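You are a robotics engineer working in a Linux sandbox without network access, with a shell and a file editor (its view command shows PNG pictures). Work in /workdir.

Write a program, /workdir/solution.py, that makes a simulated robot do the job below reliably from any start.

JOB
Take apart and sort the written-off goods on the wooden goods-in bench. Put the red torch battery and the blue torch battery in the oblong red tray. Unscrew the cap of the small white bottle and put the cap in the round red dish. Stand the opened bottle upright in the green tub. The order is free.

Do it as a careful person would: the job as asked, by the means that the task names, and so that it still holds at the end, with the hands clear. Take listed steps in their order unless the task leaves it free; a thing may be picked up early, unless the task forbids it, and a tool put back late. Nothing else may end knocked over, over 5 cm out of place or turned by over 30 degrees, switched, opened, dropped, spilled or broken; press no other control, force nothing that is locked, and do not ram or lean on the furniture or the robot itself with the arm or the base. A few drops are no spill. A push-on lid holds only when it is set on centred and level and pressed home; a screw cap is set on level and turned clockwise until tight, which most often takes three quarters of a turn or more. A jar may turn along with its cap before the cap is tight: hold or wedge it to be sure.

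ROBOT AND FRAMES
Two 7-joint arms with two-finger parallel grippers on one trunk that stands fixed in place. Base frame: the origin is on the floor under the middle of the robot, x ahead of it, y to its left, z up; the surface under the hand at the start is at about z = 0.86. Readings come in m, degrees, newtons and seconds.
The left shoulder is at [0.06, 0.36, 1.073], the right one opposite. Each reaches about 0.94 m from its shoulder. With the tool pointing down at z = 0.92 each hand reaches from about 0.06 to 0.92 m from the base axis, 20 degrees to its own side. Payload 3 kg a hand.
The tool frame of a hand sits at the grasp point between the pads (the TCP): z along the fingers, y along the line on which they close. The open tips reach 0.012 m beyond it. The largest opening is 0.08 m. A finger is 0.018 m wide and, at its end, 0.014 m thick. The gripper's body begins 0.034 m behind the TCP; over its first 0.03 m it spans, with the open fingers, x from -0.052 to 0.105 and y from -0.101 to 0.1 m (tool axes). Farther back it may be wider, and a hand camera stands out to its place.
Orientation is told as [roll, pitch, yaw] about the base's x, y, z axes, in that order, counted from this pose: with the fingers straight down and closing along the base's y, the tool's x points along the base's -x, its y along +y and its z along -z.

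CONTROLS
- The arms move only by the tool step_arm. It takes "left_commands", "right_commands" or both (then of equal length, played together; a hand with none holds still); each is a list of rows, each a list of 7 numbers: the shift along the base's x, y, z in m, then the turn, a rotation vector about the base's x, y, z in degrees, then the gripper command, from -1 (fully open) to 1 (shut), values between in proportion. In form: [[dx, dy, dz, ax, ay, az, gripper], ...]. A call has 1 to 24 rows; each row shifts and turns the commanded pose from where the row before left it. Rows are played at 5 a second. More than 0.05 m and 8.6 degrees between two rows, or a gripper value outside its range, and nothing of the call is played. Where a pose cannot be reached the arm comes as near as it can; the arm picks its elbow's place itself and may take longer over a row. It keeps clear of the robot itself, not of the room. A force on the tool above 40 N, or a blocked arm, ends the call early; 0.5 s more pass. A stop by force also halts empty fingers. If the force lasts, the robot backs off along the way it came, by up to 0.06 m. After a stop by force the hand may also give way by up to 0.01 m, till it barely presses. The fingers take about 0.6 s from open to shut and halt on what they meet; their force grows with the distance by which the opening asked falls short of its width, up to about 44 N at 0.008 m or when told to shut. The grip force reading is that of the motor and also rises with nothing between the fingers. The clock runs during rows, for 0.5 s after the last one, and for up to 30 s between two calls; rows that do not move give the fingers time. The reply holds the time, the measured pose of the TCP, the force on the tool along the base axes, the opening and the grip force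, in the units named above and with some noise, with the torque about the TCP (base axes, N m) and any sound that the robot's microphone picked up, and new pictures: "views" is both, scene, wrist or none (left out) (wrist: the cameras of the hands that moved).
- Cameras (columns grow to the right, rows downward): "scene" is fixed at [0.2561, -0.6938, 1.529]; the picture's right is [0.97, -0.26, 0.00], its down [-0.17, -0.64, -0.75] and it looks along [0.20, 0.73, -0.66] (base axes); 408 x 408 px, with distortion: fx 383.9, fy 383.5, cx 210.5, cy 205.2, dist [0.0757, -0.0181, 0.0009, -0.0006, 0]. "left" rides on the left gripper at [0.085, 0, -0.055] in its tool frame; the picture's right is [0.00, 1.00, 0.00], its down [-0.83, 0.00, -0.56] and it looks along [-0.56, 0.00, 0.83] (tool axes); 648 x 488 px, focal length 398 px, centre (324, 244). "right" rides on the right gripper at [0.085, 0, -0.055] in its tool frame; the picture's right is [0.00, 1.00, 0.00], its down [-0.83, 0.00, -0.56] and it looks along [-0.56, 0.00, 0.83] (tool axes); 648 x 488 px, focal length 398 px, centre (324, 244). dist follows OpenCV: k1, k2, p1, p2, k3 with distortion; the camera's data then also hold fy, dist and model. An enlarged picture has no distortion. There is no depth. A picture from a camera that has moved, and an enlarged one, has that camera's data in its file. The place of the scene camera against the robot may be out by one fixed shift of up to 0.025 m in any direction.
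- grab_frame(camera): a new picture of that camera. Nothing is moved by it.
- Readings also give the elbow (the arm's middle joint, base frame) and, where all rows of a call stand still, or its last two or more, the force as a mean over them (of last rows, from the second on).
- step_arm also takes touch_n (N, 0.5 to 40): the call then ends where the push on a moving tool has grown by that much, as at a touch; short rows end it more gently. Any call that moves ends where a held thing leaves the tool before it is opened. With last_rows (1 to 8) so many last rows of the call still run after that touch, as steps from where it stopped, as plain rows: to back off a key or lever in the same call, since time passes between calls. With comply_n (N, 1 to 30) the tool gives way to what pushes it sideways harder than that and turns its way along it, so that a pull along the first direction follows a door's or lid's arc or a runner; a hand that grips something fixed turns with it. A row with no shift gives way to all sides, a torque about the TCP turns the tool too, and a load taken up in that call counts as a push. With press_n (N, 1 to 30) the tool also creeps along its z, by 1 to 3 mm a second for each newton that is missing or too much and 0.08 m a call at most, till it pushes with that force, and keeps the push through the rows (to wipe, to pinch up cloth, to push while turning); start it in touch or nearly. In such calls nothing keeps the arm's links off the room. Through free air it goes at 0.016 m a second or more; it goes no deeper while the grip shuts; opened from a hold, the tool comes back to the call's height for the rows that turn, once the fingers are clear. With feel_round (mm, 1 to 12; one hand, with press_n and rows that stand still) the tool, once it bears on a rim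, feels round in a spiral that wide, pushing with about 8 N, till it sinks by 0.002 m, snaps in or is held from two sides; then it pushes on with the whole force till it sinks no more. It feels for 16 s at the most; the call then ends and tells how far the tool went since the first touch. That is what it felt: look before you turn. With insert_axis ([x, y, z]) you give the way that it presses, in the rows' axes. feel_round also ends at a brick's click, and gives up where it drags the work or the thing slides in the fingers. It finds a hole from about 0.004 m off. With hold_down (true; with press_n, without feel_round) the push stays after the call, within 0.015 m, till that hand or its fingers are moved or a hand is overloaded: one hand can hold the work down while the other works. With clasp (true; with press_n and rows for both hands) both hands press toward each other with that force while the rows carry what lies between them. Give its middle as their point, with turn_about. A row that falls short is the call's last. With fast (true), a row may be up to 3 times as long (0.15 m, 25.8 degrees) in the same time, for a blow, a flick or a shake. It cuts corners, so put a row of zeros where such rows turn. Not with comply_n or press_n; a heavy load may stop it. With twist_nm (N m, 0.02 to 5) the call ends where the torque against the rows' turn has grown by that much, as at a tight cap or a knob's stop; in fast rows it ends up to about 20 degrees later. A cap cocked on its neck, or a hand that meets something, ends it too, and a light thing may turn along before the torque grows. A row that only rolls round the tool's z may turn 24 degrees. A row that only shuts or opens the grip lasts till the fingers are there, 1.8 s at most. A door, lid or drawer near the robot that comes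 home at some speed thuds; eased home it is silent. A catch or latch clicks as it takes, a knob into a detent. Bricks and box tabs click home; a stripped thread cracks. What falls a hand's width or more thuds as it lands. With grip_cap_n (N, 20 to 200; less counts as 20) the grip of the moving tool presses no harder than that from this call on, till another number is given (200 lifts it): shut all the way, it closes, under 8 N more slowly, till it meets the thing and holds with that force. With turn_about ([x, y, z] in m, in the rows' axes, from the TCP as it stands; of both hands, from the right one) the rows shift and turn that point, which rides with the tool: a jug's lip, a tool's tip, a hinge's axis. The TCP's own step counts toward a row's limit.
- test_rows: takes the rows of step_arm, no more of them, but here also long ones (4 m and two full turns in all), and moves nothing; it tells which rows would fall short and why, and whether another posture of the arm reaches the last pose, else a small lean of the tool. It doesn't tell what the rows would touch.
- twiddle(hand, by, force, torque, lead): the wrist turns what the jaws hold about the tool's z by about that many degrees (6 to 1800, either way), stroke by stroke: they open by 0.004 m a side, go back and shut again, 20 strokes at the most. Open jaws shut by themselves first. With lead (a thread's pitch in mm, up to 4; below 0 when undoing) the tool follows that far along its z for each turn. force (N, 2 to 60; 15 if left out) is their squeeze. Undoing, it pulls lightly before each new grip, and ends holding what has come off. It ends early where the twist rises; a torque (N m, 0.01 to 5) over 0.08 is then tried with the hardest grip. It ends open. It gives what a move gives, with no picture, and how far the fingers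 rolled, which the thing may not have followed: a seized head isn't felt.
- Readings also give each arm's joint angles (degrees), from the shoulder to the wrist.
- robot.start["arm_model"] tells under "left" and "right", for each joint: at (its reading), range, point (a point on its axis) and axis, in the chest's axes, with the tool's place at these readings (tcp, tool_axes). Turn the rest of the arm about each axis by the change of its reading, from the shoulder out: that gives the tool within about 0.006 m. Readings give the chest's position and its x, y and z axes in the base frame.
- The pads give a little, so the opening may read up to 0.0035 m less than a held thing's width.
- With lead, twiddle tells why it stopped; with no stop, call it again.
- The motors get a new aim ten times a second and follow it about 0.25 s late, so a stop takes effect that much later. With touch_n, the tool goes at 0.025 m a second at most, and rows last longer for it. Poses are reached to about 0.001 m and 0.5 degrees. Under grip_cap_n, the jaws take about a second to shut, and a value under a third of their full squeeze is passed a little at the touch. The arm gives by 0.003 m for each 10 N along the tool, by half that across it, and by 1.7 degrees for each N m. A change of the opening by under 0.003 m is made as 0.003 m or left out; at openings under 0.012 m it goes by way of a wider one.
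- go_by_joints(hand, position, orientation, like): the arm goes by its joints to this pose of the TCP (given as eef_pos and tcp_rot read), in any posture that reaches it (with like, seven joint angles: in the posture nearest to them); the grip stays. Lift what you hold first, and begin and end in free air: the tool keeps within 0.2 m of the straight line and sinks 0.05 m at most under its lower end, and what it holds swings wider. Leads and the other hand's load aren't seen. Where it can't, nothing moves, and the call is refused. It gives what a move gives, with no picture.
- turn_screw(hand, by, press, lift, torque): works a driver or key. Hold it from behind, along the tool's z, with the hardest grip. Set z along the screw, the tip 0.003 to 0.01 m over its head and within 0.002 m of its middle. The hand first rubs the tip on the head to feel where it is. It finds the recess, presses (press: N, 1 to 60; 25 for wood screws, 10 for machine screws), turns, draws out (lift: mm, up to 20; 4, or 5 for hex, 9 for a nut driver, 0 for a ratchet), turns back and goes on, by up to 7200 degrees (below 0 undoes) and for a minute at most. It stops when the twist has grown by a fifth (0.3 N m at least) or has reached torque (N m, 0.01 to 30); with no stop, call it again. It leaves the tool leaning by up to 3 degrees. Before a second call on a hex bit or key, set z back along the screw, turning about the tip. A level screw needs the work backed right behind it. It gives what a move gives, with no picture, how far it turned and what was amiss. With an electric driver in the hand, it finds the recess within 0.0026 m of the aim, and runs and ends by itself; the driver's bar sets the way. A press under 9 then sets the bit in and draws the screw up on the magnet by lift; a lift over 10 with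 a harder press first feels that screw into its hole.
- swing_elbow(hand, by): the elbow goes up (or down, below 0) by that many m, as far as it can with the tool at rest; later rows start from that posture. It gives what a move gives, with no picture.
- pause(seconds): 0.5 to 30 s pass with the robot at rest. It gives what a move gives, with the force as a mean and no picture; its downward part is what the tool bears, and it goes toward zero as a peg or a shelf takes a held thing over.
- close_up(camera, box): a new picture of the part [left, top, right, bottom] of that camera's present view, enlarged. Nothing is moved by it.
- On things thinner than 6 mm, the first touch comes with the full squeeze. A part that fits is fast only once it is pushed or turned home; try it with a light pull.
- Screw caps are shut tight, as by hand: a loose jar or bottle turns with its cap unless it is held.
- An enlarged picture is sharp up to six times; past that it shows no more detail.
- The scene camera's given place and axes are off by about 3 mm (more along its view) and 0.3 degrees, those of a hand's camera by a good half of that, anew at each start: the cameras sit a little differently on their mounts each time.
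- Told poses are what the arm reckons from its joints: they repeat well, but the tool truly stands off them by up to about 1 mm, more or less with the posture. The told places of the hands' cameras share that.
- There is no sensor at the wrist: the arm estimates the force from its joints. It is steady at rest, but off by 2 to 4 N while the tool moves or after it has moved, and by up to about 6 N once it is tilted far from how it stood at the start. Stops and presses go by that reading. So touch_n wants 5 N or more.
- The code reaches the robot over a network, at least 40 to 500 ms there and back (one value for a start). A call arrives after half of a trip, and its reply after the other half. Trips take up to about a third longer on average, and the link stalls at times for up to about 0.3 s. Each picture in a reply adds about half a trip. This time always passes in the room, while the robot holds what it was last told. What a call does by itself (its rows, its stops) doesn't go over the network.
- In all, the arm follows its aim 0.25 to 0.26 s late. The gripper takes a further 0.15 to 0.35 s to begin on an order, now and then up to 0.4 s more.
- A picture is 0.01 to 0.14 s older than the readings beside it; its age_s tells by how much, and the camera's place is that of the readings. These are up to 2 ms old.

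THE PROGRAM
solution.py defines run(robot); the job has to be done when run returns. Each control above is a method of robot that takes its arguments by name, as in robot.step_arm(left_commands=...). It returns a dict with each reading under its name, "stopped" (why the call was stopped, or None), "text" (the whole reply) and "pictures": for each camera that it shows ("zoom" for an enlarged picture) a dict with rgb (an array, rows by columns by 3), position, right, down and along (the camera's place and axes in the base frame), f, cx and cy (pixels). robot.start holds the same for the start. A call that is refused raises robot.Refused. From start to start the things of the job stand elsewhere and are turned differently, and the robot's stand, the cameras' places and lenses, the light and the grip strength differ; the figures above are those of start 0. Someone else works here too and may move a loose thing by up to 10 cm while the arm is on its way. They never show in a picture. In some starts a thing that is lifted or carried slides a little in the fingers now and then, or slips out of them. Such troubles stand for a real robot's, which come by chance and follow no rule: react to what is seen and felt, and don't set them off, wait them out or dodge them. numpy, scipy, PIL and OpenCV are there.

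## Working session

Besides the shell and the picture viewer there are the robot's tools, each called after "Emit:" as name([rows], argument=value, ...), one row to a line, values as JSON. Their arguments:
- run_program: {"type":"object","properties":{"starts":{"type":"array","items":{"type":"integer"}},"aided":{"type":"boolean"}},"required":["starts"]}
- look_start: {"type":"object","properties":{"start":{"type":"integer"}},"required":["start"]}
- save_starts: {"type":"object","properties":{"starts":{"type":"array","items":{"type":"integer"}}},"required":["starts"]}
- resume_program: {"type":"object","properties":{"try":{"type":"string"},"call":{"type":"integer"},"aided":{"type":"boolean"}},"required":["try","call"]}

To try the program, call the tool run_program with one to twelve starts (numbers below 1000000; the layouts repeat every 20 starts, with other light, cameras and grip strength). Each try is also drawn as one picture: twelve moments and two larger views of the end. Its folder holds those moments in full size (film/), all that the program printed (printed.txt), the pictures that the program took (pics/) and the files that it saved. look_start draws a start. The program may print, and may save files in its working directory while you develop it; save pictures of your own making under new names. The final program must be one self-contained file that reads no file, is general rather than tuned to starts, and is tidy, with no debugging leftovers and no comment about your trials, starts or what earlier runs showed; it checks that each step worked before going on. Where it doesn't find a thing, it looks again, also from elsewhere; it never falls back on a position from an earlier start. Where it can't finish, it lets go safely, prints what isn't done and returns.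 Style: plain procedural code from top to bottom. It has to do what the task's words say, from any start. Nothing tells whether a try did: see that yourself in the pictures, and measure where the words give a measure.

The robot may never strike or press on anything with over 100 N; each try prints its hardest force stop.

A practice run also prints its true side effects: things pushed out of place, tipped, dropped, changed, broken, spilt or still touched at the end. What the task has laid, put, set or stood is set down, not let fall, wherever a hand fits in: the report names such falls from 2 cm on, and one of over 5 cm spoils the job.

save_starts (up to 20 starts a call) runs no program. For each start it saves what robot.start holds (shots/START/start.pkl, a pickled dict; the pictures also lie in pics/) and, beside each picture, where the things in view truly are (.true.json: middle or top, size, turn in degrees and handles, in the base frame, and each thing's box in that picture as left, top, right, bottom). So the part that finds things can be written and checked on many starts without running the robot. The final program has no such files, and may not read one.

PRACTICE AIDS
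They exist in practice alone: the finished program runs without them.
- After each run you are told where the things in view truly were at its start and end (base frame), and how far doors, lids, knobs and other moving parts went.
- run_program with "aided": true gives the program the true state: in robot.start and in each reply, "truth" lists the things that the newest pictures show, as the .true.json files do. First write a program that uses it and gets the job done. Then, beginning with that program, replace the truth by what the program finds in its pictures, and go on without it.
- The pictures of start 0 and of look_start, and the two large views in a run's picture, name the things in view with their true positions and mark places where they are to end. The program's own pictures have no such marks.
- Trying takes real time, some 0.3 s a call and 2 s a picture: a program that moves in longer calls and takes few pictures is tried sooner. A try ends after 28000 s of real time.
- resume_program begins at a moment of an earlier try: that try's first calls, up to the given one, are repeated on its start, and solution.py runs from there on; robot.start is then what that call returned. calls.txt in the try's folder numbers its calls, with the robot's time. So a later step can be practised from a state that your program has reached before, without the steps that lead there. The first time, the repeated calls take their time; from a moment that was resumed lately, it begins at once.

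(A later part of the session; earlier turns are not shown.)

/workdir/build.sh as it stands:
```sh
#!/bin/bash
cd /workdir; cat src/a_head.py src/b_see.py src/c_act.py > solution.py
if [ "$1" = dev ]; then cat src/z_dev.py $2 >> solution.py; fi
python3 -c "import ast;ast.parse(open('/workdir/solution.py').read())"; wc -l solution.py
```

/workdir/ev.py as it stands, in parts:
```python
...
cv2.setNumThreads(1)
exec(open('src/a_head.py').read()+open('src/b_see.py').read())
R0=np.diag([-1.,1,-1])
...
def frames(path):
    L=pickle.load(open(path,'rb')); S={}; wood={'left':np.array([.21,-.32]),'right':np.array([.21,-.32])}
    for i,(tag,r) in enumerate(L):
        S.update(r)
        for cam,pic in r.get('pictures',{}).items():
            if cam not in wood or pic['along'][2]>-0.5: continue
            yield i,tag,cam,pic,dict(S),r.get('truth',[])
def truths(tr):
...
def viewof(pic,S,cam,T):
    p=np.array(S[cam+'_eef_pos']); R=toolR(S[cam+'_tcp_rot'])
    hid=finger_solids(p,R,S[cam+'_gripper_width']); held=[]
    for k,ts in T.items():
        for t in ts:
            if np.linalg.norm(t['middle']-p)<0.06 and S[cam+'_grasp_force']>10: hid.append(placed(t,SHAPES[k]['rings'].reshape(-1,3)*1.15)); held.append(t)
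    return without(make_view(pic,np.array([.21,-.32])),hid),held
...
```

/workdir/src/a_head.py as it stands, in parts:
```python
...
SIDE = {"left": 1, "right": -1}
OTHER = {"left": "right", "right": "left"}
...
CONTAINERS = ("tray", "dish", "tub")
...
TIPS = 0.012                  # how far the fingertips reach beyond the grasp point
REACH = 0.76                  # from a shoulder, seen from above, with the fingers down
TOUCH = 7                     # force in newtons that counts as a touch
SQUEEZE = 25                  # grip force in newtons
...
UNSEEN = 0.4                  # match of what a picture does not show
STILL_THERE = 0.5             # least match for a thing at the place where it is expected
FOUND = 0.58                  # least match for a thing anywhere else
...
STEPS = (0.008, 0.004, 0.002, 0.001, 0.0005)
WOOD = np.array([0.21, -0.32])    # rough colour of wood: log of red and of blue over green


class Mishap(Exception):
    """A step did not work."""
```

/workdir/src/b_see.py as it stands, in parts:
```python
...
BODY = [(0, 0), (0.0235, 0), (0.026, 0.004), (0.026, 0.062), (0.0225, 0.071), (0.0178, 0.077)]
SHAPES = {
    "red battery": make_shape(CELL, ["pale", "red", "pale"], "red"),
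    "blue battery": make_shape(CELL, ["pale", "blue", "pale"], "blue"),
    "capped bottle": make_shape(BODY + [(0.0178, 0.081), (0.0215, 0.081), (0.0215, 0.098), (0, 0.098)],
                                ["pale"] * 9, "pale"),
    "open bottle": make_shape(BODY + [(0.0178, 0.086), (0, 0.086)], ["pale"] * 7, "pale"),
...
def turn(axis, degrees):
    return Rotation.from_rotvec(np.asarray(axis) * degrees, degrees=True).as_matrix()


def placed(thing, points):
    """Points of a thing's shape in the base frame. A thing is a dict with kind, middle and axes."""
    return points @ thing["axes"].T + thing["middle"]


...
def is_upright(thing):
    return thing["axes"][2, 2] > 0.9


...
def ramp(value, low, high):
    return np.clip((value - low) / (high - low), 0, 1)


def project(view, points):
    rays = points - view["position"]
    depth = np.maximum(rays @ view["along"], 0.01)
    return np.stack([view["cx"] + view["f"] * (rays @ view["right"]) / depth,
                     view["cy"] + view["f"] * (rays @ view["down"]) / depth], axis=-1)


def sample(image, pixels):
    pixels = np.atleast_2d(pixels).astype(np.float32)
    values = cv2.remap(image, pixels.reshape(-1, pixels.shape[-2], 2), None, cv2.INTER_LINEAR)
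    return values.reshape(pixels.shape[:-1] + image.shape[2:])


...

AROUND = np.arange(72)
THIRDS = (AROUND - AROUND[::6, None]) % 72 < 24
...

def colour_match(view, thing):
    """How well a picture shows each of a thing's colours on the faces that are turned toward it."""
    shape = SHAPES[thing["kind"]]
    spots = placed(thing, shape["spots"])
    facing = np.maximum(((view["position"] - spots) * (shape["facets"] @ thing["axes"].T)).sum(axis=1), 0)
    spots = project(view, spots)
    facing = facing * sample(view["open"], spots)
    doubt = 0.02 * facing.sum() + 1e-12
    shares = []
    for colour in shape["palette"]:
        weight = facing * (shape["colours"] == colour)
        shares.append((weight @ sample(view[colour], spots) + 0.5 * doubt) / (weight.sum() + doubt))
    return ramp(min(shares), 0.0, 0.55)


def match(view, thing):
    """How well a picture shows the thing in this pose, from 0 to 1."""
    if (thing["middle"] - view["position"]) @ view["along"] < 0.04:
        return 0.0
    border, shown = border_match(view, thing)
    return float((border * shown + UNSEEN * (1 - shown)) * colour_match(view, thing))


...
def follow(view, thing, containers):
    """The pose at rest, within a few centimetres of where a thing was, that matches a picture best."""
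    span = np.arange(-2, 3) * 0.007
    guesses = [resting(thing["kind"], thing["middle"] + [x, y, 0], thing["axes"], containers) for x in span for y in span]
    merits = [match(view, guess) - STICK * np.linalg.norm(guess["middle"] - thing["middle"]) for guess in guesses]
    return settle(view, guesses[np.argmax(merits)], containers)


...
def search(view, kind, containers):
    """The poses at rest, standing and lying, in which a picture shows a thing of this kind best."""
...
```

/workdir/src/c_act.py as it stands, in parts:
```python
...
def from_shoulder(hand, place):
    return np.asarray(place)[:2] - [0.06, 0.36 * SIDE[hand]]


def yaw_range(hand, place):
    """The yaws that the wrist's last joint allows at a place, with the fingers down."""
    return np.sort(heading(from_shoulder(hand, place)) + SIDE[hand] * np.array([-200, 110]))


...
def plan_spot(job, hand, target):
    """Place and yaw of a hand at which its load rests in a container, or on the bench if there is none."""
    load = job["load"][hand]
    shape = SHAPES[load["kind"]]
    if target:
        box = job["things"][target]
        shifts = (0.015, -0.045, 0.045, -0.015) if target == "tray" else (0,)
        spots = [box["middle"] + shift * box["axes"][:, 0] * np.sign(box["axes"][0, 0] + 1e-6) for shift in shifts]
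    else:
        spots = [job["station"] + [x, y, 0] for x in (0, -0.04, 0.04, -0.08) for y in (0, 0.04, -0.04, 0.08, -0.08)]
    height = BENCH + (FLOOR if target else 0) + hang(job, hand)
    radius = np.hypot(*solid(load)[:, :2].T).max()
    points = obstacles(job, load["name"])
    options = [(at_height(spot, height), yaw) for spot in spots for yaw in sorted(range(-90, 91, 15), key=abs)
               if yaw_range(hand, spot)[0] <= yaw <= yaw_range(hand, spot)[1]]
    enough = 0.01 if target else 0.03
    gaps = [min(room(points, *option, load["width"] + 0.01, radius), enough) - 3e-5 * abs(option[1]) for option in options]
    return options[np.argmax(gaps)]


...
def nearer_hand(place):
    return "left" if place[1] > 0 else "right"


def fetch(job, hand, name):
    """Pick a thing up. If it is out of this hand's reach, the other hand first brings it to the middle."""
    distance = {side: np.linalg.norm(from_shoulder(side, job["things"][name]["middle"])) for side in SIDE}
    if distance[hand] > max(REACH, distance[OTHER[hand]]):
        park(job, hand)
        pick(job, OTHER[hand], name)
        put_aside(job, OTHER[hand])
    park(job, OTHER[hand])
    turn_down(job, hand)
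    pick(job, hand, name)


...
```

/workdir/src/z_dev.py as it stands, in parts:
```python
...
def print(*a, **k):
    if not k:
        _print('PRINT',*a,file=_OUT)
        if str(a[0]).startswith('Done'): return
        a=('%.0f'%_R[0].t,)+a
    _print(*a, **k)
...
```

Emit:
run_program(starts=[2], aided=true)

```text
start 2: the program ran to its end; ended at 57 s after 226 calls; force stops 0; side effects: none; picture: runs/008_start2/film.png
truly, at the start (base frame, m): torch battery middle [0.37, 0.05, 0.89], turned 180.0 degrees; faulty goods tray top [0.43, 0.25, 0.864], turned 180.0 degrees; torch battery middle [0.49, 0.06, 0.89], turned 180.0 degrees; pill bottle middle [0.47, -0.1, 0.908], turned 180.0 degrees; ball dish top [0.45, -0.3, 0.864], turned 180.0 degrees; food waste tub top [0.62, -0.3, 0.863], turned 180.0 degrees; food waste tub middle [0.62, -0.3, 0.89], turned 180.0 degrees; delivery note middle [0.65, 0.04, 0.86], turned -94.0 degrees; lid middle [0.47, -0.1, 0.95], turned 180.0 degrees; ball dish middle [0.45, -0.3, 0.878], turned 180.0 degrees; can press ram middle [0.669, -0.65, 1.091], slid to 0.0 (shut 0.0, open 0.105); faulty goods tray middle [0.43, 0.25, 0.882], turned 180.0 degrees; rubber stamp middle [0.7, -0.15, 0.899], turned -90.0 degrees; can press lever middle [0.765, -0.674, 1.202], turned to 0.0 degrees (shut 0.0, open 135.0); empty carton middle [0.7, 0.42, 0.95], turned -87.0 degrees
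truly, at the end (base frame, m): torch battery middle [0.37, 0.05, 0.89], turned 180.0 degrees; faulty goods tray top [0.43, 0.25, 0.864], turned 180.0 degrees; torch battery middle [0.49, 0.06, 0.89], turned 180.0 degrees; pill bottle middle [0.47, -0.1, 0.908], turned 180.0 degrees; ball dish top [0.45, -0.3, 0.864], turned 180.0 degrees; food waste tub top [0.62, -0.3, 0.863], turned 180.0 degrees; ball dish middle [0.45, -0.3, 0.878], turned 180.0 degrees; faulty goods tray middle [0.43, 0.25, 0.882], turned 180.0 degrees; can press ram middle [0.669, -0.65, 1.091], slid to 0.0 (shut 0.0, open 0.105)
truly, parts that move: can press ram slides from 0 (shut) to 105 (open) mm: 0 at the start, 0 to 0 on the way, 0 at the end; can press lever turns from 0 (shut) to 135 (open) degrees: 0 at the start, 0 to 0 on the way, 0 at the end
```

```bash
cd /workdir && grep -E 'MAP|TXT' runs/008_start2/dev.txt
```

```text
MAP left 1.03 0
MAP  0.60  ok ok ok ok ok ok ok --
TXT 0.5 0.3 every row is in reach
MAP  0.30  -- ok ok ok ok ok ok --
MAP  0.10  ok ok ok ok ok ok ok --
MAP -0.05  ok ok ok ok ok ok -- --
MAP -0.12  ok ok ok ok ok -- -- --
TXT 0.2 -0.2 every row is in reach
MAP -0.20  ok ok ok ok -- -- -- --
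TXT 0.5 -0.28 every row is in reach
MAP -0.28  -- ok -- ok -- -- -- --
MAP left 1.03 90
MAP  0.60  ok ok ok ok ok ok ok --
MAP  0.30  -- ok ok ok ok ok ok --
MAP  0.10  ok ok ok ok ok ok ok --
MAP -0.05  ok ok ok ok ok ok -- --
MAP -0.12  -- ok ok ok ok -- -- --
MAP -0.20  -- -- ok ok -- -- -- --
MAP -0.28  -- -- -- -- -- -- -- --
MAP left 1.03 -90
MAP  0.60  ok ok ok ok ok ok ok --
MAP  0.30  -- ok ok ok ok ok ok --
MAP  0.10  ok ok ok ok ok ok ok --
MAP -0.05  ok ok ok ok ok ok -- --
MAP -0.12  ok ok ok ok ok -- -- --
MAP -0.20  ok ok ok ok -- -- -- --
MAP -0.28  -- ok ok ok -- -- -- --
MAP right 1.07 0
MAP  0.60  ok ok ok ok ok ok ok --
MAP  0.30  ok ok ok ok ok ok ok --
MAP  0.10  ok ok ok ok ok ok -- --
MAP -0.05  ok ok ok ok ok ok -- --
MAP -0.12  ok ok ok ok ok -- -- --
MAP -0.20  ok ok ok ok -- -- -- --
MAP -0.28  ok ok -- ok -- -- -- --
```

```bash
cd /workdir && python3 - <<'E'
s=open('src/a_head.py').read()
s=s.replace('''REACH = 0.76                  # from a shoulder, seen from above, with the fingers down
''','''REACH = 0.74                  # from a shoulder, seen from above, with the fingers down
ACROSS = 0.17                 # how far a hand reaches beyond the robot's middle
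''')
open('src/a_head.py','w').write(s)
s=open('src/c_act.py').read()
s=s.replace('''def yaw_range(hand, place):''','''def reaches(hand, place):
    return np.linalg.norm(from_shoulder(hand, place)) < REACH and SIDE[hand] * place[1] > -ACROSS


def yaw_range(hand, place):''')
s=s.replace('''        spots = [job["station"] + [x, y, 0] for x in (0, -0.04, 0.04, -0.08) for y in (0, 0.04, -0.04, 0.08, -0.08)]
''','''        spots = [job["station"] + [x, y, 0] for x in (0, -0.04, -0.08) for y in (0, 0.04, -0.04, 0.08, -0.08)]
        spots = [spot for spot in spots if reaches("left", spot) and reaches("right", spot)]
''')
s=s.replace('''    distance = {side: np.linalg.norm(from_shoulder(side, job["things"][name]["middle"])) for side in SIDE}
    if distance[hand] > max(REACH, distance[OTHER[hand]]):
''','''    place = job["things"][name]["middle"]
    if hand != nearer_hand(place) and not reaches(hand, place):
''')
open('src/c_act.py','w').write(s)
E
./build.sh dev
```

```text
1017 solution.py
```

Emit:
run_program(starts=[2,3,5,8,9,10], aided=true)

```text
start 2: the program ran to its end; ended at 307 s after 177 calls; force stops 0; side effects: none; picture: runs/009_start2/film.png
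truly, at the start (base frame, m): torch battery middle [0.37, 0.05, 0.89], turned 180.0 degrees; faulty goods tray top [0.43, 0.25, 0.864], turned 180.0 degrees; torch battery middle [0.49, 0.06, 0.89], turned 180.0 degrees; pill bottle middle [0.47, -0.1, 0.908], turned 180.0 degrees; ball dish top [0.45, -0.3, 0.864], turned 180.0 degrees; food waste tub top [0.62, -0.3, 0.863], turned 180.0 degrees; food waste tub middle [0.62, -0.3, 0.89], turned 180.0 degrees; delivery note middle [0.65, 0.04, 0.86], turned -94.0 degrees; lid middle [0.47, -0.1, 0.95], turned 180.0 degrees; ball dish middle [0.45, -0.3, 0.878], turned 180.0 degrees; can press ram middle [0.669, -0.65, 1.091], slid to 0.0 (shut 0.0, open 0.105); faulty goods tray middle [0.43, 0.25, 0.882], turned 180.0 degrees; rubber stamp middle [0.7, -0.15, 0.899], turned -90.0 degrees; can press lever middle [0.765, -0.674, 1.202], turned to 0.0 degrees (shut 0.0, open 135.0); empty carton middle [0.7, 0.42, 0.95], turned -87.0 degrees
truly, at the end (base frame, m): torch battery middle [0.381, 0.251, 0.894], turned -180.0 degrees; faulty goods tray top [0.43, 0.25, 0.864], turned 180.0 degrees; torch battery middle [0.443, 0.251, 0.894], turned 180.0 degrees; pill bottle middle [0.617, -0.302, 0.912], turned -162.0 degrees; ball dish top [0.45, -0.301, 0.864], turned 180.0 degrees; food waste tub top [0.62, -0.3, 0.863], turned 180.0 degrees; lid middle [0.448, -0.302, 0.873], turned 1.0 degrees; ball dish middle [0.45, -0.301, 0.878], turned 180.0 degrees; faulty goods tray middle [0.43, 0.25, 0.882], turned 180.0 degrees; can press ram middle [0.669, -0.65, 1.091], slid to 0.0 (shut 0.0, open 0.105)
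truly, parts that move: can press ram slides from 0 (shut) to 105 (open) mm: 0 at the start, 0 to 0 on the way, 0 at the end; can press lever turns from 0 (shut) to 135 (open) degrees: 0 at the start, 0 to 0 on the way, 0 at the end
38 Mishap: the bottle slipped out of the right hand.

start 3: the program ran to its end; ended at 455 s after 308 calls; force stops 0; side effects: none; picture: runs/009_start3/film.png
truly, at the start (base frame, m): torch battery middle [0.37, 0.0, 0.89], turned 180.0 degrees; faulty goods tray top [0.43, 0.2, 0.864], turned -180.0 degrees; torch battery middle [0.49, 0.01, 0.89], turned 180.0 degrees; pill bottle middle [0.47, -0.15, 0.908], turned -180.0 degrees; ball dish top [0.45, -0.35, 0.864], turned 180.0 degrees; food waste tub top [0.62, -0.35, 0.863], turned -180.0 degrees; ball dish middle [0.45, -0.35, 0.878], turned 180.0 degrees; lid middle [0.47, -0.15, 0.95], turned 180.0 degrees; food waste tub middle [0.62, -0.35, 0.89], turned -180.0 degrees; delivery note middle [0.65, -0.01, 0.86], turned -94.0 degrees; rubber stamp middle [0.7, -0.2, 0.899], turned -90.0 degrees; faulty goods tray middle [0.43, 0.2, 0.882], turned -180.0 degrees; empty carton middle [0.7, 0.37, 0.95], turned -87.0 degrees
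truly, at the end (base frame, m): torch battery middle [0.393, -0.07, 0.89], turned 165.0 degrees; faulty goods tray top [0.43, 0.2, 0.864], turned -180.0 degrees; torch battery middle [0.475, -0.15, 0.89], turned 180.0 degrees; pill bottle middle [0.619, -0.35, 0.912], turned -173.0 degrees; ball dish top [0.45, -0.35, 0.864], turned 180.0 degrees; food waste tub top [0.62, -0.35, 0.863], turned 180.0 degrees; lid middle [0.451, -0.352, 0.873], turned -1.0 degrees; ball dish middle [0.45, -0.35, 0.878], turned 180.0 degrees; faulty goods tray middle [0.43, 0.2, 0.882], turned -180.0 degrees
187 Mishap: the tray is not where it was expected.
200 Mishap: the tray is not where it was expected.
212 Mishap: the tray is not where it was expected.
225 Mishap: the tray is not where it was expected.
238 Mishap: the tray is not where it was expected.
251 Mishap: the tray is not where it was expected.
264 Mishap: the tray is not where it was expected.
278 Mishap: the tray is not where it was expected.
331 Mishap: the tray is not where it was expected.
344 Mishap: the tray is not where it was expected.
357 Mishap: the tray is not where it was expected.
371 Mishap: the tray is not where it was expected.
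384 Mishap: the tray is not where it was expected.
397 Mishap: the tray is not where it was expected.
410 Mishap: the tray is not where it was expected.
423 Mishap: the tray is not where it was expected.
455 Not done: the blue battery into the tray.
455 Not done: the red battery into the tray.

start 5: the program ran to its end; ended at 296 s after 156 calls; force stops 0; side effects: none; picture: runs/009_start5/film.png
truly, at the start (base frame, m): torch battery middle [0.42, 0.05, 0.89], turned 180.0 degrees; faulty goods tray top [0.48, 0.25, 0.864], turned -180.0 degrees; torch battery middle [0.54, 0.06, 0.89], turned 180.0 degrees; pill bottle middle [0.52, -0.1, 0.908], turned -180.0 degrees; ball dish top [0.5, -0.3, 0.864], turned 180.0 degrees; food waste tub top [0.67, -0.3, 0.863], turned -180.0 degrees; ball dish middle [0.5, -0.3, 0.878], turned 180.0 degrees; food waste tub middle [0.67, -0.3, 0.89], turned -180.0 degrees; lid middle [0.52, -0.1, 0.95], turned 180.0 degrees; faulty goods tray middle [0.48, 0.25, 0.882], turned -180.0 degrees; can press ram middle [0.719, -0.65, 1.091], slid to 0.0 (shut 0.0, open 0.105); rubber stamp middle [0.75, -0.15, 0.899], turned -90.0 degrees; delivery note middle [0.7, 0.04, 0.86], turned -94.0 degrees
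truly, at the end (base frame, m): torch battery middle [0.435, 0.249, 0.894], turned -180.0 degrees; faulty goods tray top [0.48, 0.25, 0.864], turned -180.0 degrees; torch battery middle [0.496, 0.248, 0.894], turned 180.0 degrees; pill bottle middle [0.67, -0.302, 0.912], turned -165.0 degrees; ball dish top [0.5, -0.3, 0.864], turned -180.0 degrees; food waste tub top [0.67, -0.3, 0.863], turned 180.0 degrees; lid middle [0.498, -0.301, 0.873], turned -2.0 degrees; ball dish middle [0.5, -0.3, 0.878], turned -180.0 degrees; faulty goods tray middle [0.48, 0.25, 0.882], turned -180.0 degrees
truly, parts that move: can press ram slides from 0 (shut) to 105 (open) mm: 0 at the start, 0 to 0 on the way, 0 at the end

start 8: the program ran to its end; ended at 300 s after 156 calls; force stops 0; side effects: none; picture: runs/009_start8/film.png
truly, at the start (base frame, m): torch battery middle [0.37, 0.05, 0.89], turned 180.0 degrees; faulty goods tray top [0.43, 0.25, 0.864], turned -180.0 degrees; torch battery middle [0.49, 0.06, 0.89], turned 180.0 degrees; pill bottle middle [0.47, -0.1, 0.908], turned -180.0 degrees; ball dish top [0.45, -0.3, 0.864], turned 180.0 degrees; food waste tub top [0.62, -0.3, 0.863], turned -180.0 degrees; food waste tub middle [0.62, -0.3, 0.89], turned -180.0 degrees; lid middle [0.47, -0.1, 0.95], turned 180.0 degrees; ball dish middle [0.45, -0.3, 0.878], turned 180.0 degrees; rubber stamp middle [0.7, -0.15, 0.899], turned -90.0 degrees; delivery note middle [0.65, 0.04, 0.86], turned -94.0 degrees; can press ram middle [0.669, -0.65, 1.091], slid to 0.0 (shut 0.0, open 0.105); faulty goods tray middle [0.43, 0.25, 0.882], turned -180.0 degrees; empty carton middle [0.7, 0.42, 0.95], turned -87.0 degrees; can press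 lever middle [0.765, -0.673, 1.202], turned to 0.0 degrees (shut 0.0, open 135.0)
truly, at the end (base frame, m): torch battery middle [0.381, 0.251, 0.894], turned -180.0 degrees; faulty goods tray top [0.43, 0.25, 0.864], turned -180.0 degrees; torch battery middle [0.441, 0.25, 0.894], turned -180.0 degrees; pill bottle middle [0.62, -0.301, 0.912], turned -164.0 degrees; ball dish top [0.45, -0.3, 0.864], turned 180.0 degrees; food waste tub top [0.62, -0.3, 0.863], turned 180.0 degrees; lid middle [0.449, -0.301, 0.873], turned -1.0 degrees; ball dish middle [0.45, -0.3, 0.878], turned 180.0 degrees; faulty goods tray middle [0.43, 0.25, 0.882], turned -180.0 degrees; can press ram middle [0.669, -0.65, 1.091], slid to 0.0 (shut 0.0, open 0.105)
truly, parts that move: can press ram slides from 0 (shut) to 105 (open) mm: 0 at the start, 0 to 0 on the way, 0 at the end; can press lever turns from 0 (shut) to 135 (open) degrees: 0 at the start, 0 to 0 on the way, 0 at the end

start 9: the program ran to its end; ended at 398 s after 278 calls; force stops 0; side effects: none; picture: runs/009_start9/film.png
truly, at the start (base frame, m): torch battery middle [0.42, 0.05, 0.89], turned 180.0 degrees; faulty goods tray top [0.48, 0.25, 0.864], turned -180.0 degrees; torch battery middle [0.54, 0.06, 0.89], turned 180.0 degrees; pill bottle middle [0.52, -0.1, 0.908], turned -180.0 degrees; ball dish top [0.5, -0.3, 0.864], turned 180.0 degrees; food waste tub top [0.67, -0.3, 0.863], turned -180.0 degrees; lid middle [0.52, -0.1, 0.95], turned 180.0 degrees; ball dish middle [0.5, -0.3, 0.878], turned 180.0 degrees; food waste tub middle [0.67, -0.3, 0.89], turned -180.0 degrees; rubber stamp middle [0.75, -0.15, 0.899], turned -90.0 degrees; faulty goods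 tray middle [0.48, 0.25, 0.882], turned -180.0 degrees; delivery note middle [0.7, 0.04, 0.86], turned -94.0 degrees; empty carton middle [0.75, 0.42, 0.95], turned -87.0 degrees; can press ram middle [0.719, -0.65, 1.091], slid to 0.0 (shut 0.0, open 0.105)
truly, at the end (base frame, m): torch battery middle [0.495, 0.247, 0.894], turned 180.0 degrees; faulty goods tray top [0.48, 0.25, 0.864], turned 180.0 degrees; torch battery middle [0.522, -0.102, 0.89], turned -180.0 degrees; pill bottle middle [0.668, -0.303, 0.912], turned -165.0 degrees; ball dish top [0.5, -0.301, 0.864], turned -180.0 degrees; food waste tub top [0.67, -0.3, 0.863], turned 180.0 degrees; lid middle [0.499, -0.303, 0.873], turned -28.0 degrees; ball dish middle [0.5, -0.301, 0.878], turned -180.0 degrees; faulty goods tray middle [0.48, 0.25, 0.882], turned 180.0 degrees
truly, parts that move: can press ram slides from 0 (shut) to 105 (open) mm: 0 at the start, 0 to 0 on the way, 0 at the end; can press lever turns from 0 (shut) to 135 (open) degrees: 0 at the start, 0 to 0 on the way, 0 at the end
183 Mishap: the tray is not where it was expected.
195 Mishap: the tray is not where it was expected.
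207 Mishap: the tray is not where it was expected.
219 Mishap: the tray is not where it was expected.
232 Mishap: the tray is not where it was expected.
244 Mishap: the tray is not where it was expected.
256 Mishap: the tray is not where it was expected.
268 Mishap: the tray is not where it was expected.
318 Mishap: the tray is not where it was expected.
330 Mishap: the tray is not where it was expected.
342 Mishap: the tray is not where it was expected.
354 Mishap: the tray is not where it was expected.
398 Not done: the blue battery into the tray.

start 10: the program ran to its end; ended at 747 s after 457 calls; force stops 0; side effects: none; picture: runs/009_start10/film.png
truly, at the start (base frame, m): torch battery middle [0.37, 0.15, 0.89], turned 180.0 degrees; faulty goods tray top [0.43, 0.35, 0.864], turned 180.0 degrees; torch battery middle [0.49, 0.16, 0.89], turned 180.0 degrees; pill bottle middle [0.47, 0.0, 0.908], turned 180.0 degrees; ball dish top [0.45, -0.2, 0.864], turned 180.0 degrees; food waste tub top [0.62, -0.2, 0.863], turned 180.0 degrees; empty carton middle [0.7, 0.52, 0.95], turned -87.0 degrees; faulty goods tray middle [0.43, 0.35, 0.882], turned 180.0 degrees; delivery note middle [0.65, 0.14, 0.86], turned -94.0 degrees; food waste tub middle [0.62, -0.2, 0.89], turned 180.0 degrees; lid middle [0.47, 0.0, 0.95], turned 180.0 degrees; rubber stamp middle [0.7, -0.05, 0.899], turned -90.0 degrees; ball dish middle [0.45, -0.2, 0.878], turned 180.0 degrees; can press ram middle [0.669, -0.55, 1.091], slid to 0.0 (shut 0.0, open 0.105)
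truly, at the end (base frame, m): torch battery middle [0.417, 0.163, 0.877], turned 106.0 degrees; faulty goods tray top [0.43, 0.35, 0.864], turned 180.0 degrees; torch battery middle [0.47, 0.0, 0.89], turned -180.0 degrees; pill bottle middle [0.618, -0.201, 0.912], turned -164.0 degrees; ball dish top [0.45, -0.2, 0.864], turned 180.0 degrees; food waste tub top [0.62, -0.2, 0.863], turned 180.0 degrees; can press ram middle [0.669, -0.55, 1.091], slid to 0.0 (shut 0.0, open 0.105); faulty goods tray middle [0.43, 0.35, 0.882], turned 180.0 degrees; lid middle [0.448, -0.2, 0.873], turned -16.0 degrees
truly, parts that move: can press ram slides from 0 (shut) to 105 (open) mm: 0 at the start, 0 to 0 on the way, 0 at the end
216 Mishap: the tray is not where it was expected.
230 Mishap: the tray is not where it was expected.
244 Mishap: the tray is not where it was expected.
259 Mishap: the tray is not where it was expected.
273 Mishap: the tray is not where it was expected.
287 Mishap: the tray is not where it was expected.
302 Mishap: the tray is not where it was expected.
316 Mishap: the tray is not where it was expected.
366 Mishap: the red battery slipped out of the left hand.
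428 Mishap: the red battery is not where it was expected.
476 Mishap: the red battery is not where it was expected.
524 Mishap: the red battery is not where it was expected.
572 Mishap: the red battery is not where it was expected.
620 Mishap: the red battery is not where it was expected.
684 Mishap: the red battery is not where it was expected.
732 Mishap: the red battery is not where it was expected.
747 Not done: the blue battery into the tray.
747 Not done: the red battery into the tray.
```

```bash
cd /workdir && for s in 3 9 10; do echo "== $s"; grep -E -B3 'FAILED tray' runs/009_start$s/dev.txt | head -4| sed -e 's/ q \[[^]]*\]//' | cut -c1-130; done; grep -E 'red battery' runs/009_start10/dev.txt | grep -v ' -$' | sed -n '6,22p' | cut -c1-120
cat > showf.py <<'E'
# showf.py run:pattern:nth ... : the picture before a matching dev.txt line, with colour maps
import pickle,sys,re
exec(open('ev.py').read().split("if __name__")[0])
ims=[]
for a in sys.argv[1:]:
    run,pat,nth=a.split(':'); n=0; hits=[]
    for l in open(f'runs/{run}/dev.txt'):
        m=re.match(r'(\d+) ',l)
        if m: n=int(m.group(1))
        if re.search(pat,l): hits.append(n)
    n=hits[int(nth)]
    i,tag,cam,pic,S,tr=[f for f in frames(f'runs/{run}/log.pkl') if f[0]>n][0]
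    view,held=viewof(pic,S,cam,truths(tr))
    m=(np.dstack([view['red']+view['pale'],view['green']+view['pale'],view['pale']+view['blue']]).clip(0,1)*255*(0.5+0.5*view['open'][...,None])).astype(np.uint8)
    print(a,i,tag,view['wood'].round(2)); ims.append(np.vstack([pic['rgb'],m]))
W=np.hstack(ims); k=min(0.7,1560/W.shape[1])
cv2.imwrite('v/m.png',cv2.resize(W,None,fx=k,fy=k,interpolation=cv2.INTER_AREA)[...,::-1])
E
python3 showf.py '009_start3:FAILED tray:0' '009_start9:FAILED tray:0' '009_start10:FAILED tray:0' '009_start10:FAILED red:0'
```

```text
== 3
     track tray [0.4305 0.2005 0.8825] U 0.65 err [1 1 0] tilt 0 off 0.7
100 184.4 sort_away>put L [0.4464, 0.2008, 1.0218] yaw 0 F [-2.8, 1.0, -0.3] w 0.033 g 22.8 
101 185.7 sort_away>put L [0.4449, 0.2007, 0.9789] yaw 0 F [-1.5, 0.0, -1.5] w 0.033 g 22.6 
     track FAILED tray [0.431  0.2005 0.8825] U 0.41 err [1 1 0] tilt 0
== 9
     track tray [0.4795 0.2475 0.8825] U 0.72 err [ 0 -2  0] tilt 0 off 2.1
100 180.3 sort_away>put L [0.4954, 0.2479, 1.0203] yaw 0 F [-0.3, -0.1, -2.6] w 0.0329 g 21.9 
101 181.5 sort_away>put L [0.4938, 0.2476, 0.9784] yaw 0 F [-2.3, 0.5, -3.5] w 0.0329 g 21.7 
     track FAILED tray [0.4755 0.2475 0.8825] U 0.48 err [-4 -2  0] tilt 0
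== 10
     track tray [0.4285 0.349  0.8825] U 0.71 err [-1 -1  0] tilt 0 off 3.6
108 213.6 sort_away>put L [0.4433, 0.349, 1.0205] yaw 0 F [-0.9, 0.9, 0.1] w 0.0329 g 21.9 
109 214.9 sort_away>put L [0.4438, 0.3492, 0.9797] yaw 0 F [0.0, -0.4, -1.5] w 0.0329 g 22.3 
     track FAILED tray [0.4265 0.349  0.8825] U 0.47 err [-3 -1  0] tilt 0
     track red battery [0.371  0.1495 0.8892] U 0.7 err [ 1  0 -1] tilt 0 off 3.0
PRINT Mishap: the red battery slipped out of the left hand.
     note red battery [0.4145 0.162  0.8764] L24 0.65 err [-2 -1 -1] tilt 90
     track FAILED red battery [0.4215 0.163  0.8764] L14 0.23 err [ 5  0 -1] tilt 90
PRINT Mishap: the red battery is not where it was expected.
     note red battery [0.4145 0.1635 0.8764] L19 0.73 err [-2  1 -1] tilt 90
     track FAILED red battery [0.4215 0.1635 0.8764] L14 0.23 err [ 5  1 -1] tilt 90
PRINT Mishap: the red battery is not where it was expected.
     note red battery [0.415  0.163  0.8764] L18 0.75 err [-2  0 -1] tilt 90
     track FAILED red battery [0.422  0.163  0.8764] L19 0.22 err [ 5  0 -1] tilt 90
PRINT Mishap: the red battery is not where it was expected.
     note red battery [0.415  0.163  0.8764] L17 0.77 err [-2  0 -1] tilt 90
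     track FAILED red battery [0.42   0.163  0.8764] L15 0.22 err [ 3  0 -1] tilt 90
PRINT Mishap: the red battery is not where it was expected.
     note red battery [0.415  0.163  0.8764] L16 0.76 err [-2  0 -1] tilt 90
     track FAILED red battery [0.4215 0.163  0.8764] L16 0.22 err [ 5  0 -1] tilt 90
PRINT Mishap: the red battery is not where it was expected.
009_start3:FAILED tray:0 103 sort_away>put [ 0.21 -0.35]
009_start9:FAILED tray:0 103 sort_away>put [ 0.19 -0.34]
009_start10:FAILED tray:0 111 sort_away>put [ 0.16 -0.32]
009_start10:FAILED red:0 255 sort_away>fetch>pick [ 0.15 -0.31]
```

View /workdir/v/m.png

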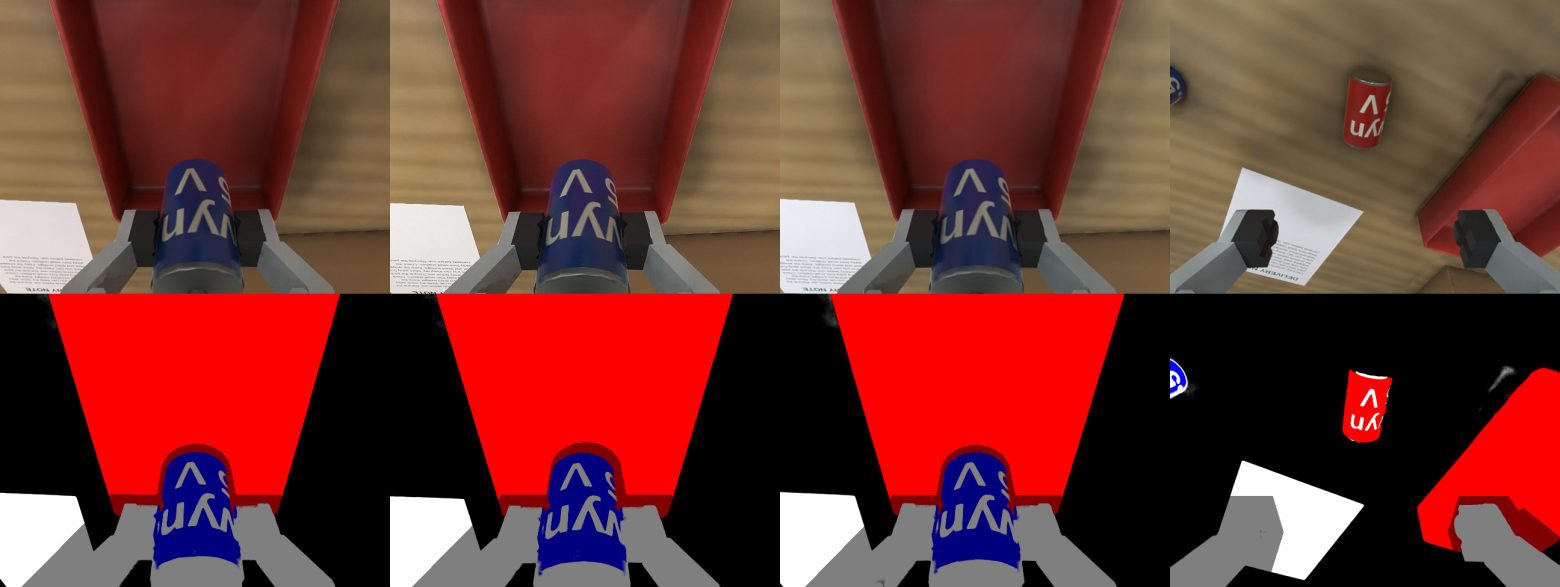

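```bash
cd /workdir && python3 - <<'E'
s=open('src/b_see.py').read()
old=s[s.index('AROUND = np.arange(72)'):s.index('def colour_match')]
new='''def rim_of(points):
    """For each of the rays from the origin, where it leaves the points' convex hull, and the outward direction there."""
    corners = cv2.convexHull(points.reshape(-1, 2).astype(np.float32))[:, 0]
    outward = (np.roll(corners, -1, axis=0) - corners)[:, ::-1] * [1, -1]
    outward /= np.linalg.norm(outward, axis=1, keepdims=True) + 1e-12
    slope = RAYS @ outward.T + 1e-12
    reach = (corners * outward).sum(axis=1) / slope
    leave = np.where(slope > 0, reach, np.inf)
    hit = leave.min(axis=1) > np.where(slope < 0, reach, 0).max(axis=1)
    return np.where(hit, leave.min(axis=1), 0), outward[leave.argmin(axis=1)]


def outline(view, thing):
    """Pixels round a thing's outline in a picture, the outward direction at each, and whether each is of use.

    Of no use is the metal end of a lying battery, which mirrors the bench.
    """
    middle = project(view, thing["middle"])
    rings = project(view, placed(thing, SHAPES[thing["kind"]]["rings"])) - middle
    radius, outward = rim_of(rings[:len(BODY)])
    if "bottle" in thing["kind"]:
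        top_radius, top_outward = rim_of(rings[len(BODY) - 1:])
        radius, outward = np.maximum(radius, top_radius), np.where((top_radius > radius)[:, None], top_outward, outward)
    useful = np.ones(len(RAYS), bool)
    end_on = (view["position"] - thing["middle"]) @ thing["axes"][:, 2]
    if "battery" in thing["kind"] and not is_upright(thing) and abs(end_on) > 0.04:
        useful = rim_of(rings[-2 if end_on > 0 else 1])[0] < radius - 0.5
    return middle + RAYS * radius[:, None], outward, useful


def border_match(view, thing):
    """How well a picture shows a border all along a thing's outline, and what share of that is in view."""
    pixels, outward, useful = outline(view, thing)
    scale = view["f"] / ((thing["middle"] - view["position"]) @ view["along"])
    steps = 0.8 + scale * np.array([0.0003, 0.0015, 0.004])
    pairs = pixels + np.array([-steps, steps])[..., None, None] * outward
    seen = sample(view["open"], pairs).min(axis=0) * useful
    inner, outer = np.stack([sample(view[colour], pairs) for colour in SHAPES[thing["kind"]]["palette"]], axis=1)
    contrast = ramp(np.abs(np.diff(sample(view["light"], pairs), axis=0)[0]).max(axis=-1), 0.04, 0.2)
    alike = np.minimum((inner * outer).sum(axis=0), 1)
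    border = np.maximum(np.minimum(inner.sum(axis=0), 1) - alike * (1 - 0.75 * contrast), 0)
    border, seen = (border * seen).mean(axis=0), seen.mean(axis=0)
    whole = border.sum() / max(seen.sum(), 1)
    weakest_third = ((THIRDS @ border + 4 * whole) / (THIRDS @ seen + 4)).min()
    return np.sqrt(whole * weakest_third), seen.mean()


'''
s=s.replace(old,new)
s=s.replace('''    for colour in shape["palette"]:
        weight = facing''','''    for colour in shape["palette"] if is_upright(thing) else [shape["tint"]]:
        weight = facing''')
open('src/b_see.py','w').write(s)
s=open('src/a_head.py').read()
s=s.replace('''STILL_THERE = 0.5 ''','''STILL_THERE = 0.44''')
s=s.replace('''log of red and of blue over green
''','''log of red and of blue over green
AROUND = np.arange(0, 360, 5)     # directions in which an outline is tested
RAYS = np.stack([np.cos(np.radians(AROUND)), np.sin(np.radians(AROUND))], axis=1)
THIRDS = (AROUND - AROUND[::6, None]) % 360 < 120
''')
open('src/a_head.py','w').write(s)
E
sed -i 's/px,_=outline(view,\(.\))/px=outline(view,\1)[0]/' ev.py bm.py crop.py
cat > trk.py <<'E'
# replay tracking on logged frames with truth as the guess: lowest scores per kind/tag
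import sys,pickle,os,collections
os.environ['OMP_NUM_THREADS']='1'; os.environ['OPENBLAS_NUM_THREADS']='1'
exec(open('ev.py').read().split("if __name__")[0])
from multiprocessing import Pool
def one(path):
    out=[]; seen=set()
    for i,tag,cam,pic,S,tr in frames(path):
        w=tag.split('>')[-1]
        if w not in('pick','put','look_into'): continue
        p=np.array(S[cam+'_eef_pos']); key=(cam,tuple((p*50).round()),round(S[cam+'_gripper_width']*100))
        if key in seen: continue
        seen.add(key); T=truths(tr); view,held=viewof(pic,S,cam,T); C=[T[c][0] for c in CONTAINERS if c in T]
        for kind,ts in T.items():
            if 'blue' in kind: continue
            for t in ts:
                d=np.linalg.norm((t['middle']-p)[:2])
                if t['middle'][2]>0.92 or any(t is h for h in held): continue
                if not (d<0.03 if w=='pick' and kind not in CONTAINERS else w!='pick' and d<0.08 and (kind in CONTAINERS or 'confirm' in tag)): continue
                g=max((follow(view,dict(t,kind=k,axes=turn(Z,a)@t['axes']),C) for k in ([kind,'blue battery'] if 'red' in kind else [kind]) for a in ([0] if is_upright(t) else range(0,360,20))),key=lambda g:g['score'])
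                out.append(((g['kind']+('' if is_upright(t) else ' L'),('confirm' if 'confirm' in tag else w)),round(g['score'],2),round(np.linalg.norm((g['middle']-t['middle'])[:2])*1000,1),path.split('/')[1][4:]+':%d'%i))
    return out
if __name__=='__main__':
    with Pool(2) as p: R=[r for rs in p.map(one,sys.argv[1:],1) for r in rs]
    D=collections.defaultdict(list)
    for k,*v in R: D[k].append(v)
    for k in sorted(D): v=sorted(D[k]); print(k,len(v),'med',v[len(v)//2][0],'low',[(a,c) for a,b,c in v[:2]],'err max',max((b,c) for a,b,c in v))
E
time python3 trk.py runs/009_start*/log.pkl runs/007_start*/log.pkl | sed 's/np.float64//g'
```

```text
('blue battery', 'confirm') 11 med 0.77 low [(0.66, 'start6:164'), (0.66, 'start6:167')] err max ((3.5), 'start5:145')
('blue battery', 'pick') 28 med 0.85 low [(0.63, 'start9:93'), (0.71, 'start3:89')] err max ((12.5), 'start9:93')
('cap', 'confirm') 14 med 0.93 low [(0.86, 'start8:152'), (0.86, 'start8:52')] err max ((4.5), 'start3:52')
('capped bottle', 'pick') 28 med 0.94 low [(0.68, 'start8:20'), (0.72, 'start5:20')] err max ((3.6), 'start3:16')
('dish', 'confirm') 28 med 0.8 low [(0.75, 'start3:52'), (0.75, 'start3:52')] err max ((4.0), 'start9:274')
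('dish', 'look_into') 18 med 0.74 low [(0.72, 'start3:39'), (0.72, 'start3:39')] err max ((3.6), 'start2:39')
('dish', 'put') 18 med 0.7 low [(0.64, 'start2:128'), (0.64, 'start2:128')] err max ((4.1), 'start6:43')
('open bottle', 'confirm') 11 med 0.88 low [(0.85, 'start6:80'), (0.87, 'start10:88')] err max ((4.7), 'start3:80')
('red battery', 'confirm') 10 med 0.78 low [(0.77, 'start9:270'), (0.77, 'start9:267')] err max ((4.5), 'start6:164')
('red battery', 'pick') 28 med 0.78 low [(0.62, 'start3:200'), (0.62, 'start9:203')] err max ((14.0), 'start9:203')
('red battery L', 'pick') 1 med 0.79 low [(0.79, 'start10:255')] err max ((4.0), 'start10:255')
('tray', 'confirm') 30 med 0.86 low [(0.81, 'start8:113'), (0.81, 'start8:113')] err max ((4.5), 'start7:122')
('tray', 'look_into') 20 med 0.71 low [(0.64, 'start3:99'), (0.64, 'start3:99')] err max ((3.2), 'start2:43')
('tray', 'put') 28 med 0.61 low [(0.4, 'start3:103'), (0.4, 'start3:103')] err max ((3.2), 'start8:135')
('tub', 'confirm') 19 med 0.87 low [(0.86, 'start3:80'), (0.86, 'start3:80')] err max ((5.7), 'start2:165')
('tub', 'look_into') 18 med 0.76 low [(0.74, 'start3:67'), (0.74, 'start3:67')] err max ((5.3), 'start2:67')
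('tub', 'put') 18 med 0.75 low [(0.64, 'start2:71'), (0.64, 'start2:71')] err max ((5.3), 'start2:71')
real	0m7.042s
user	0m12.592s
sys	0m0.569s
```

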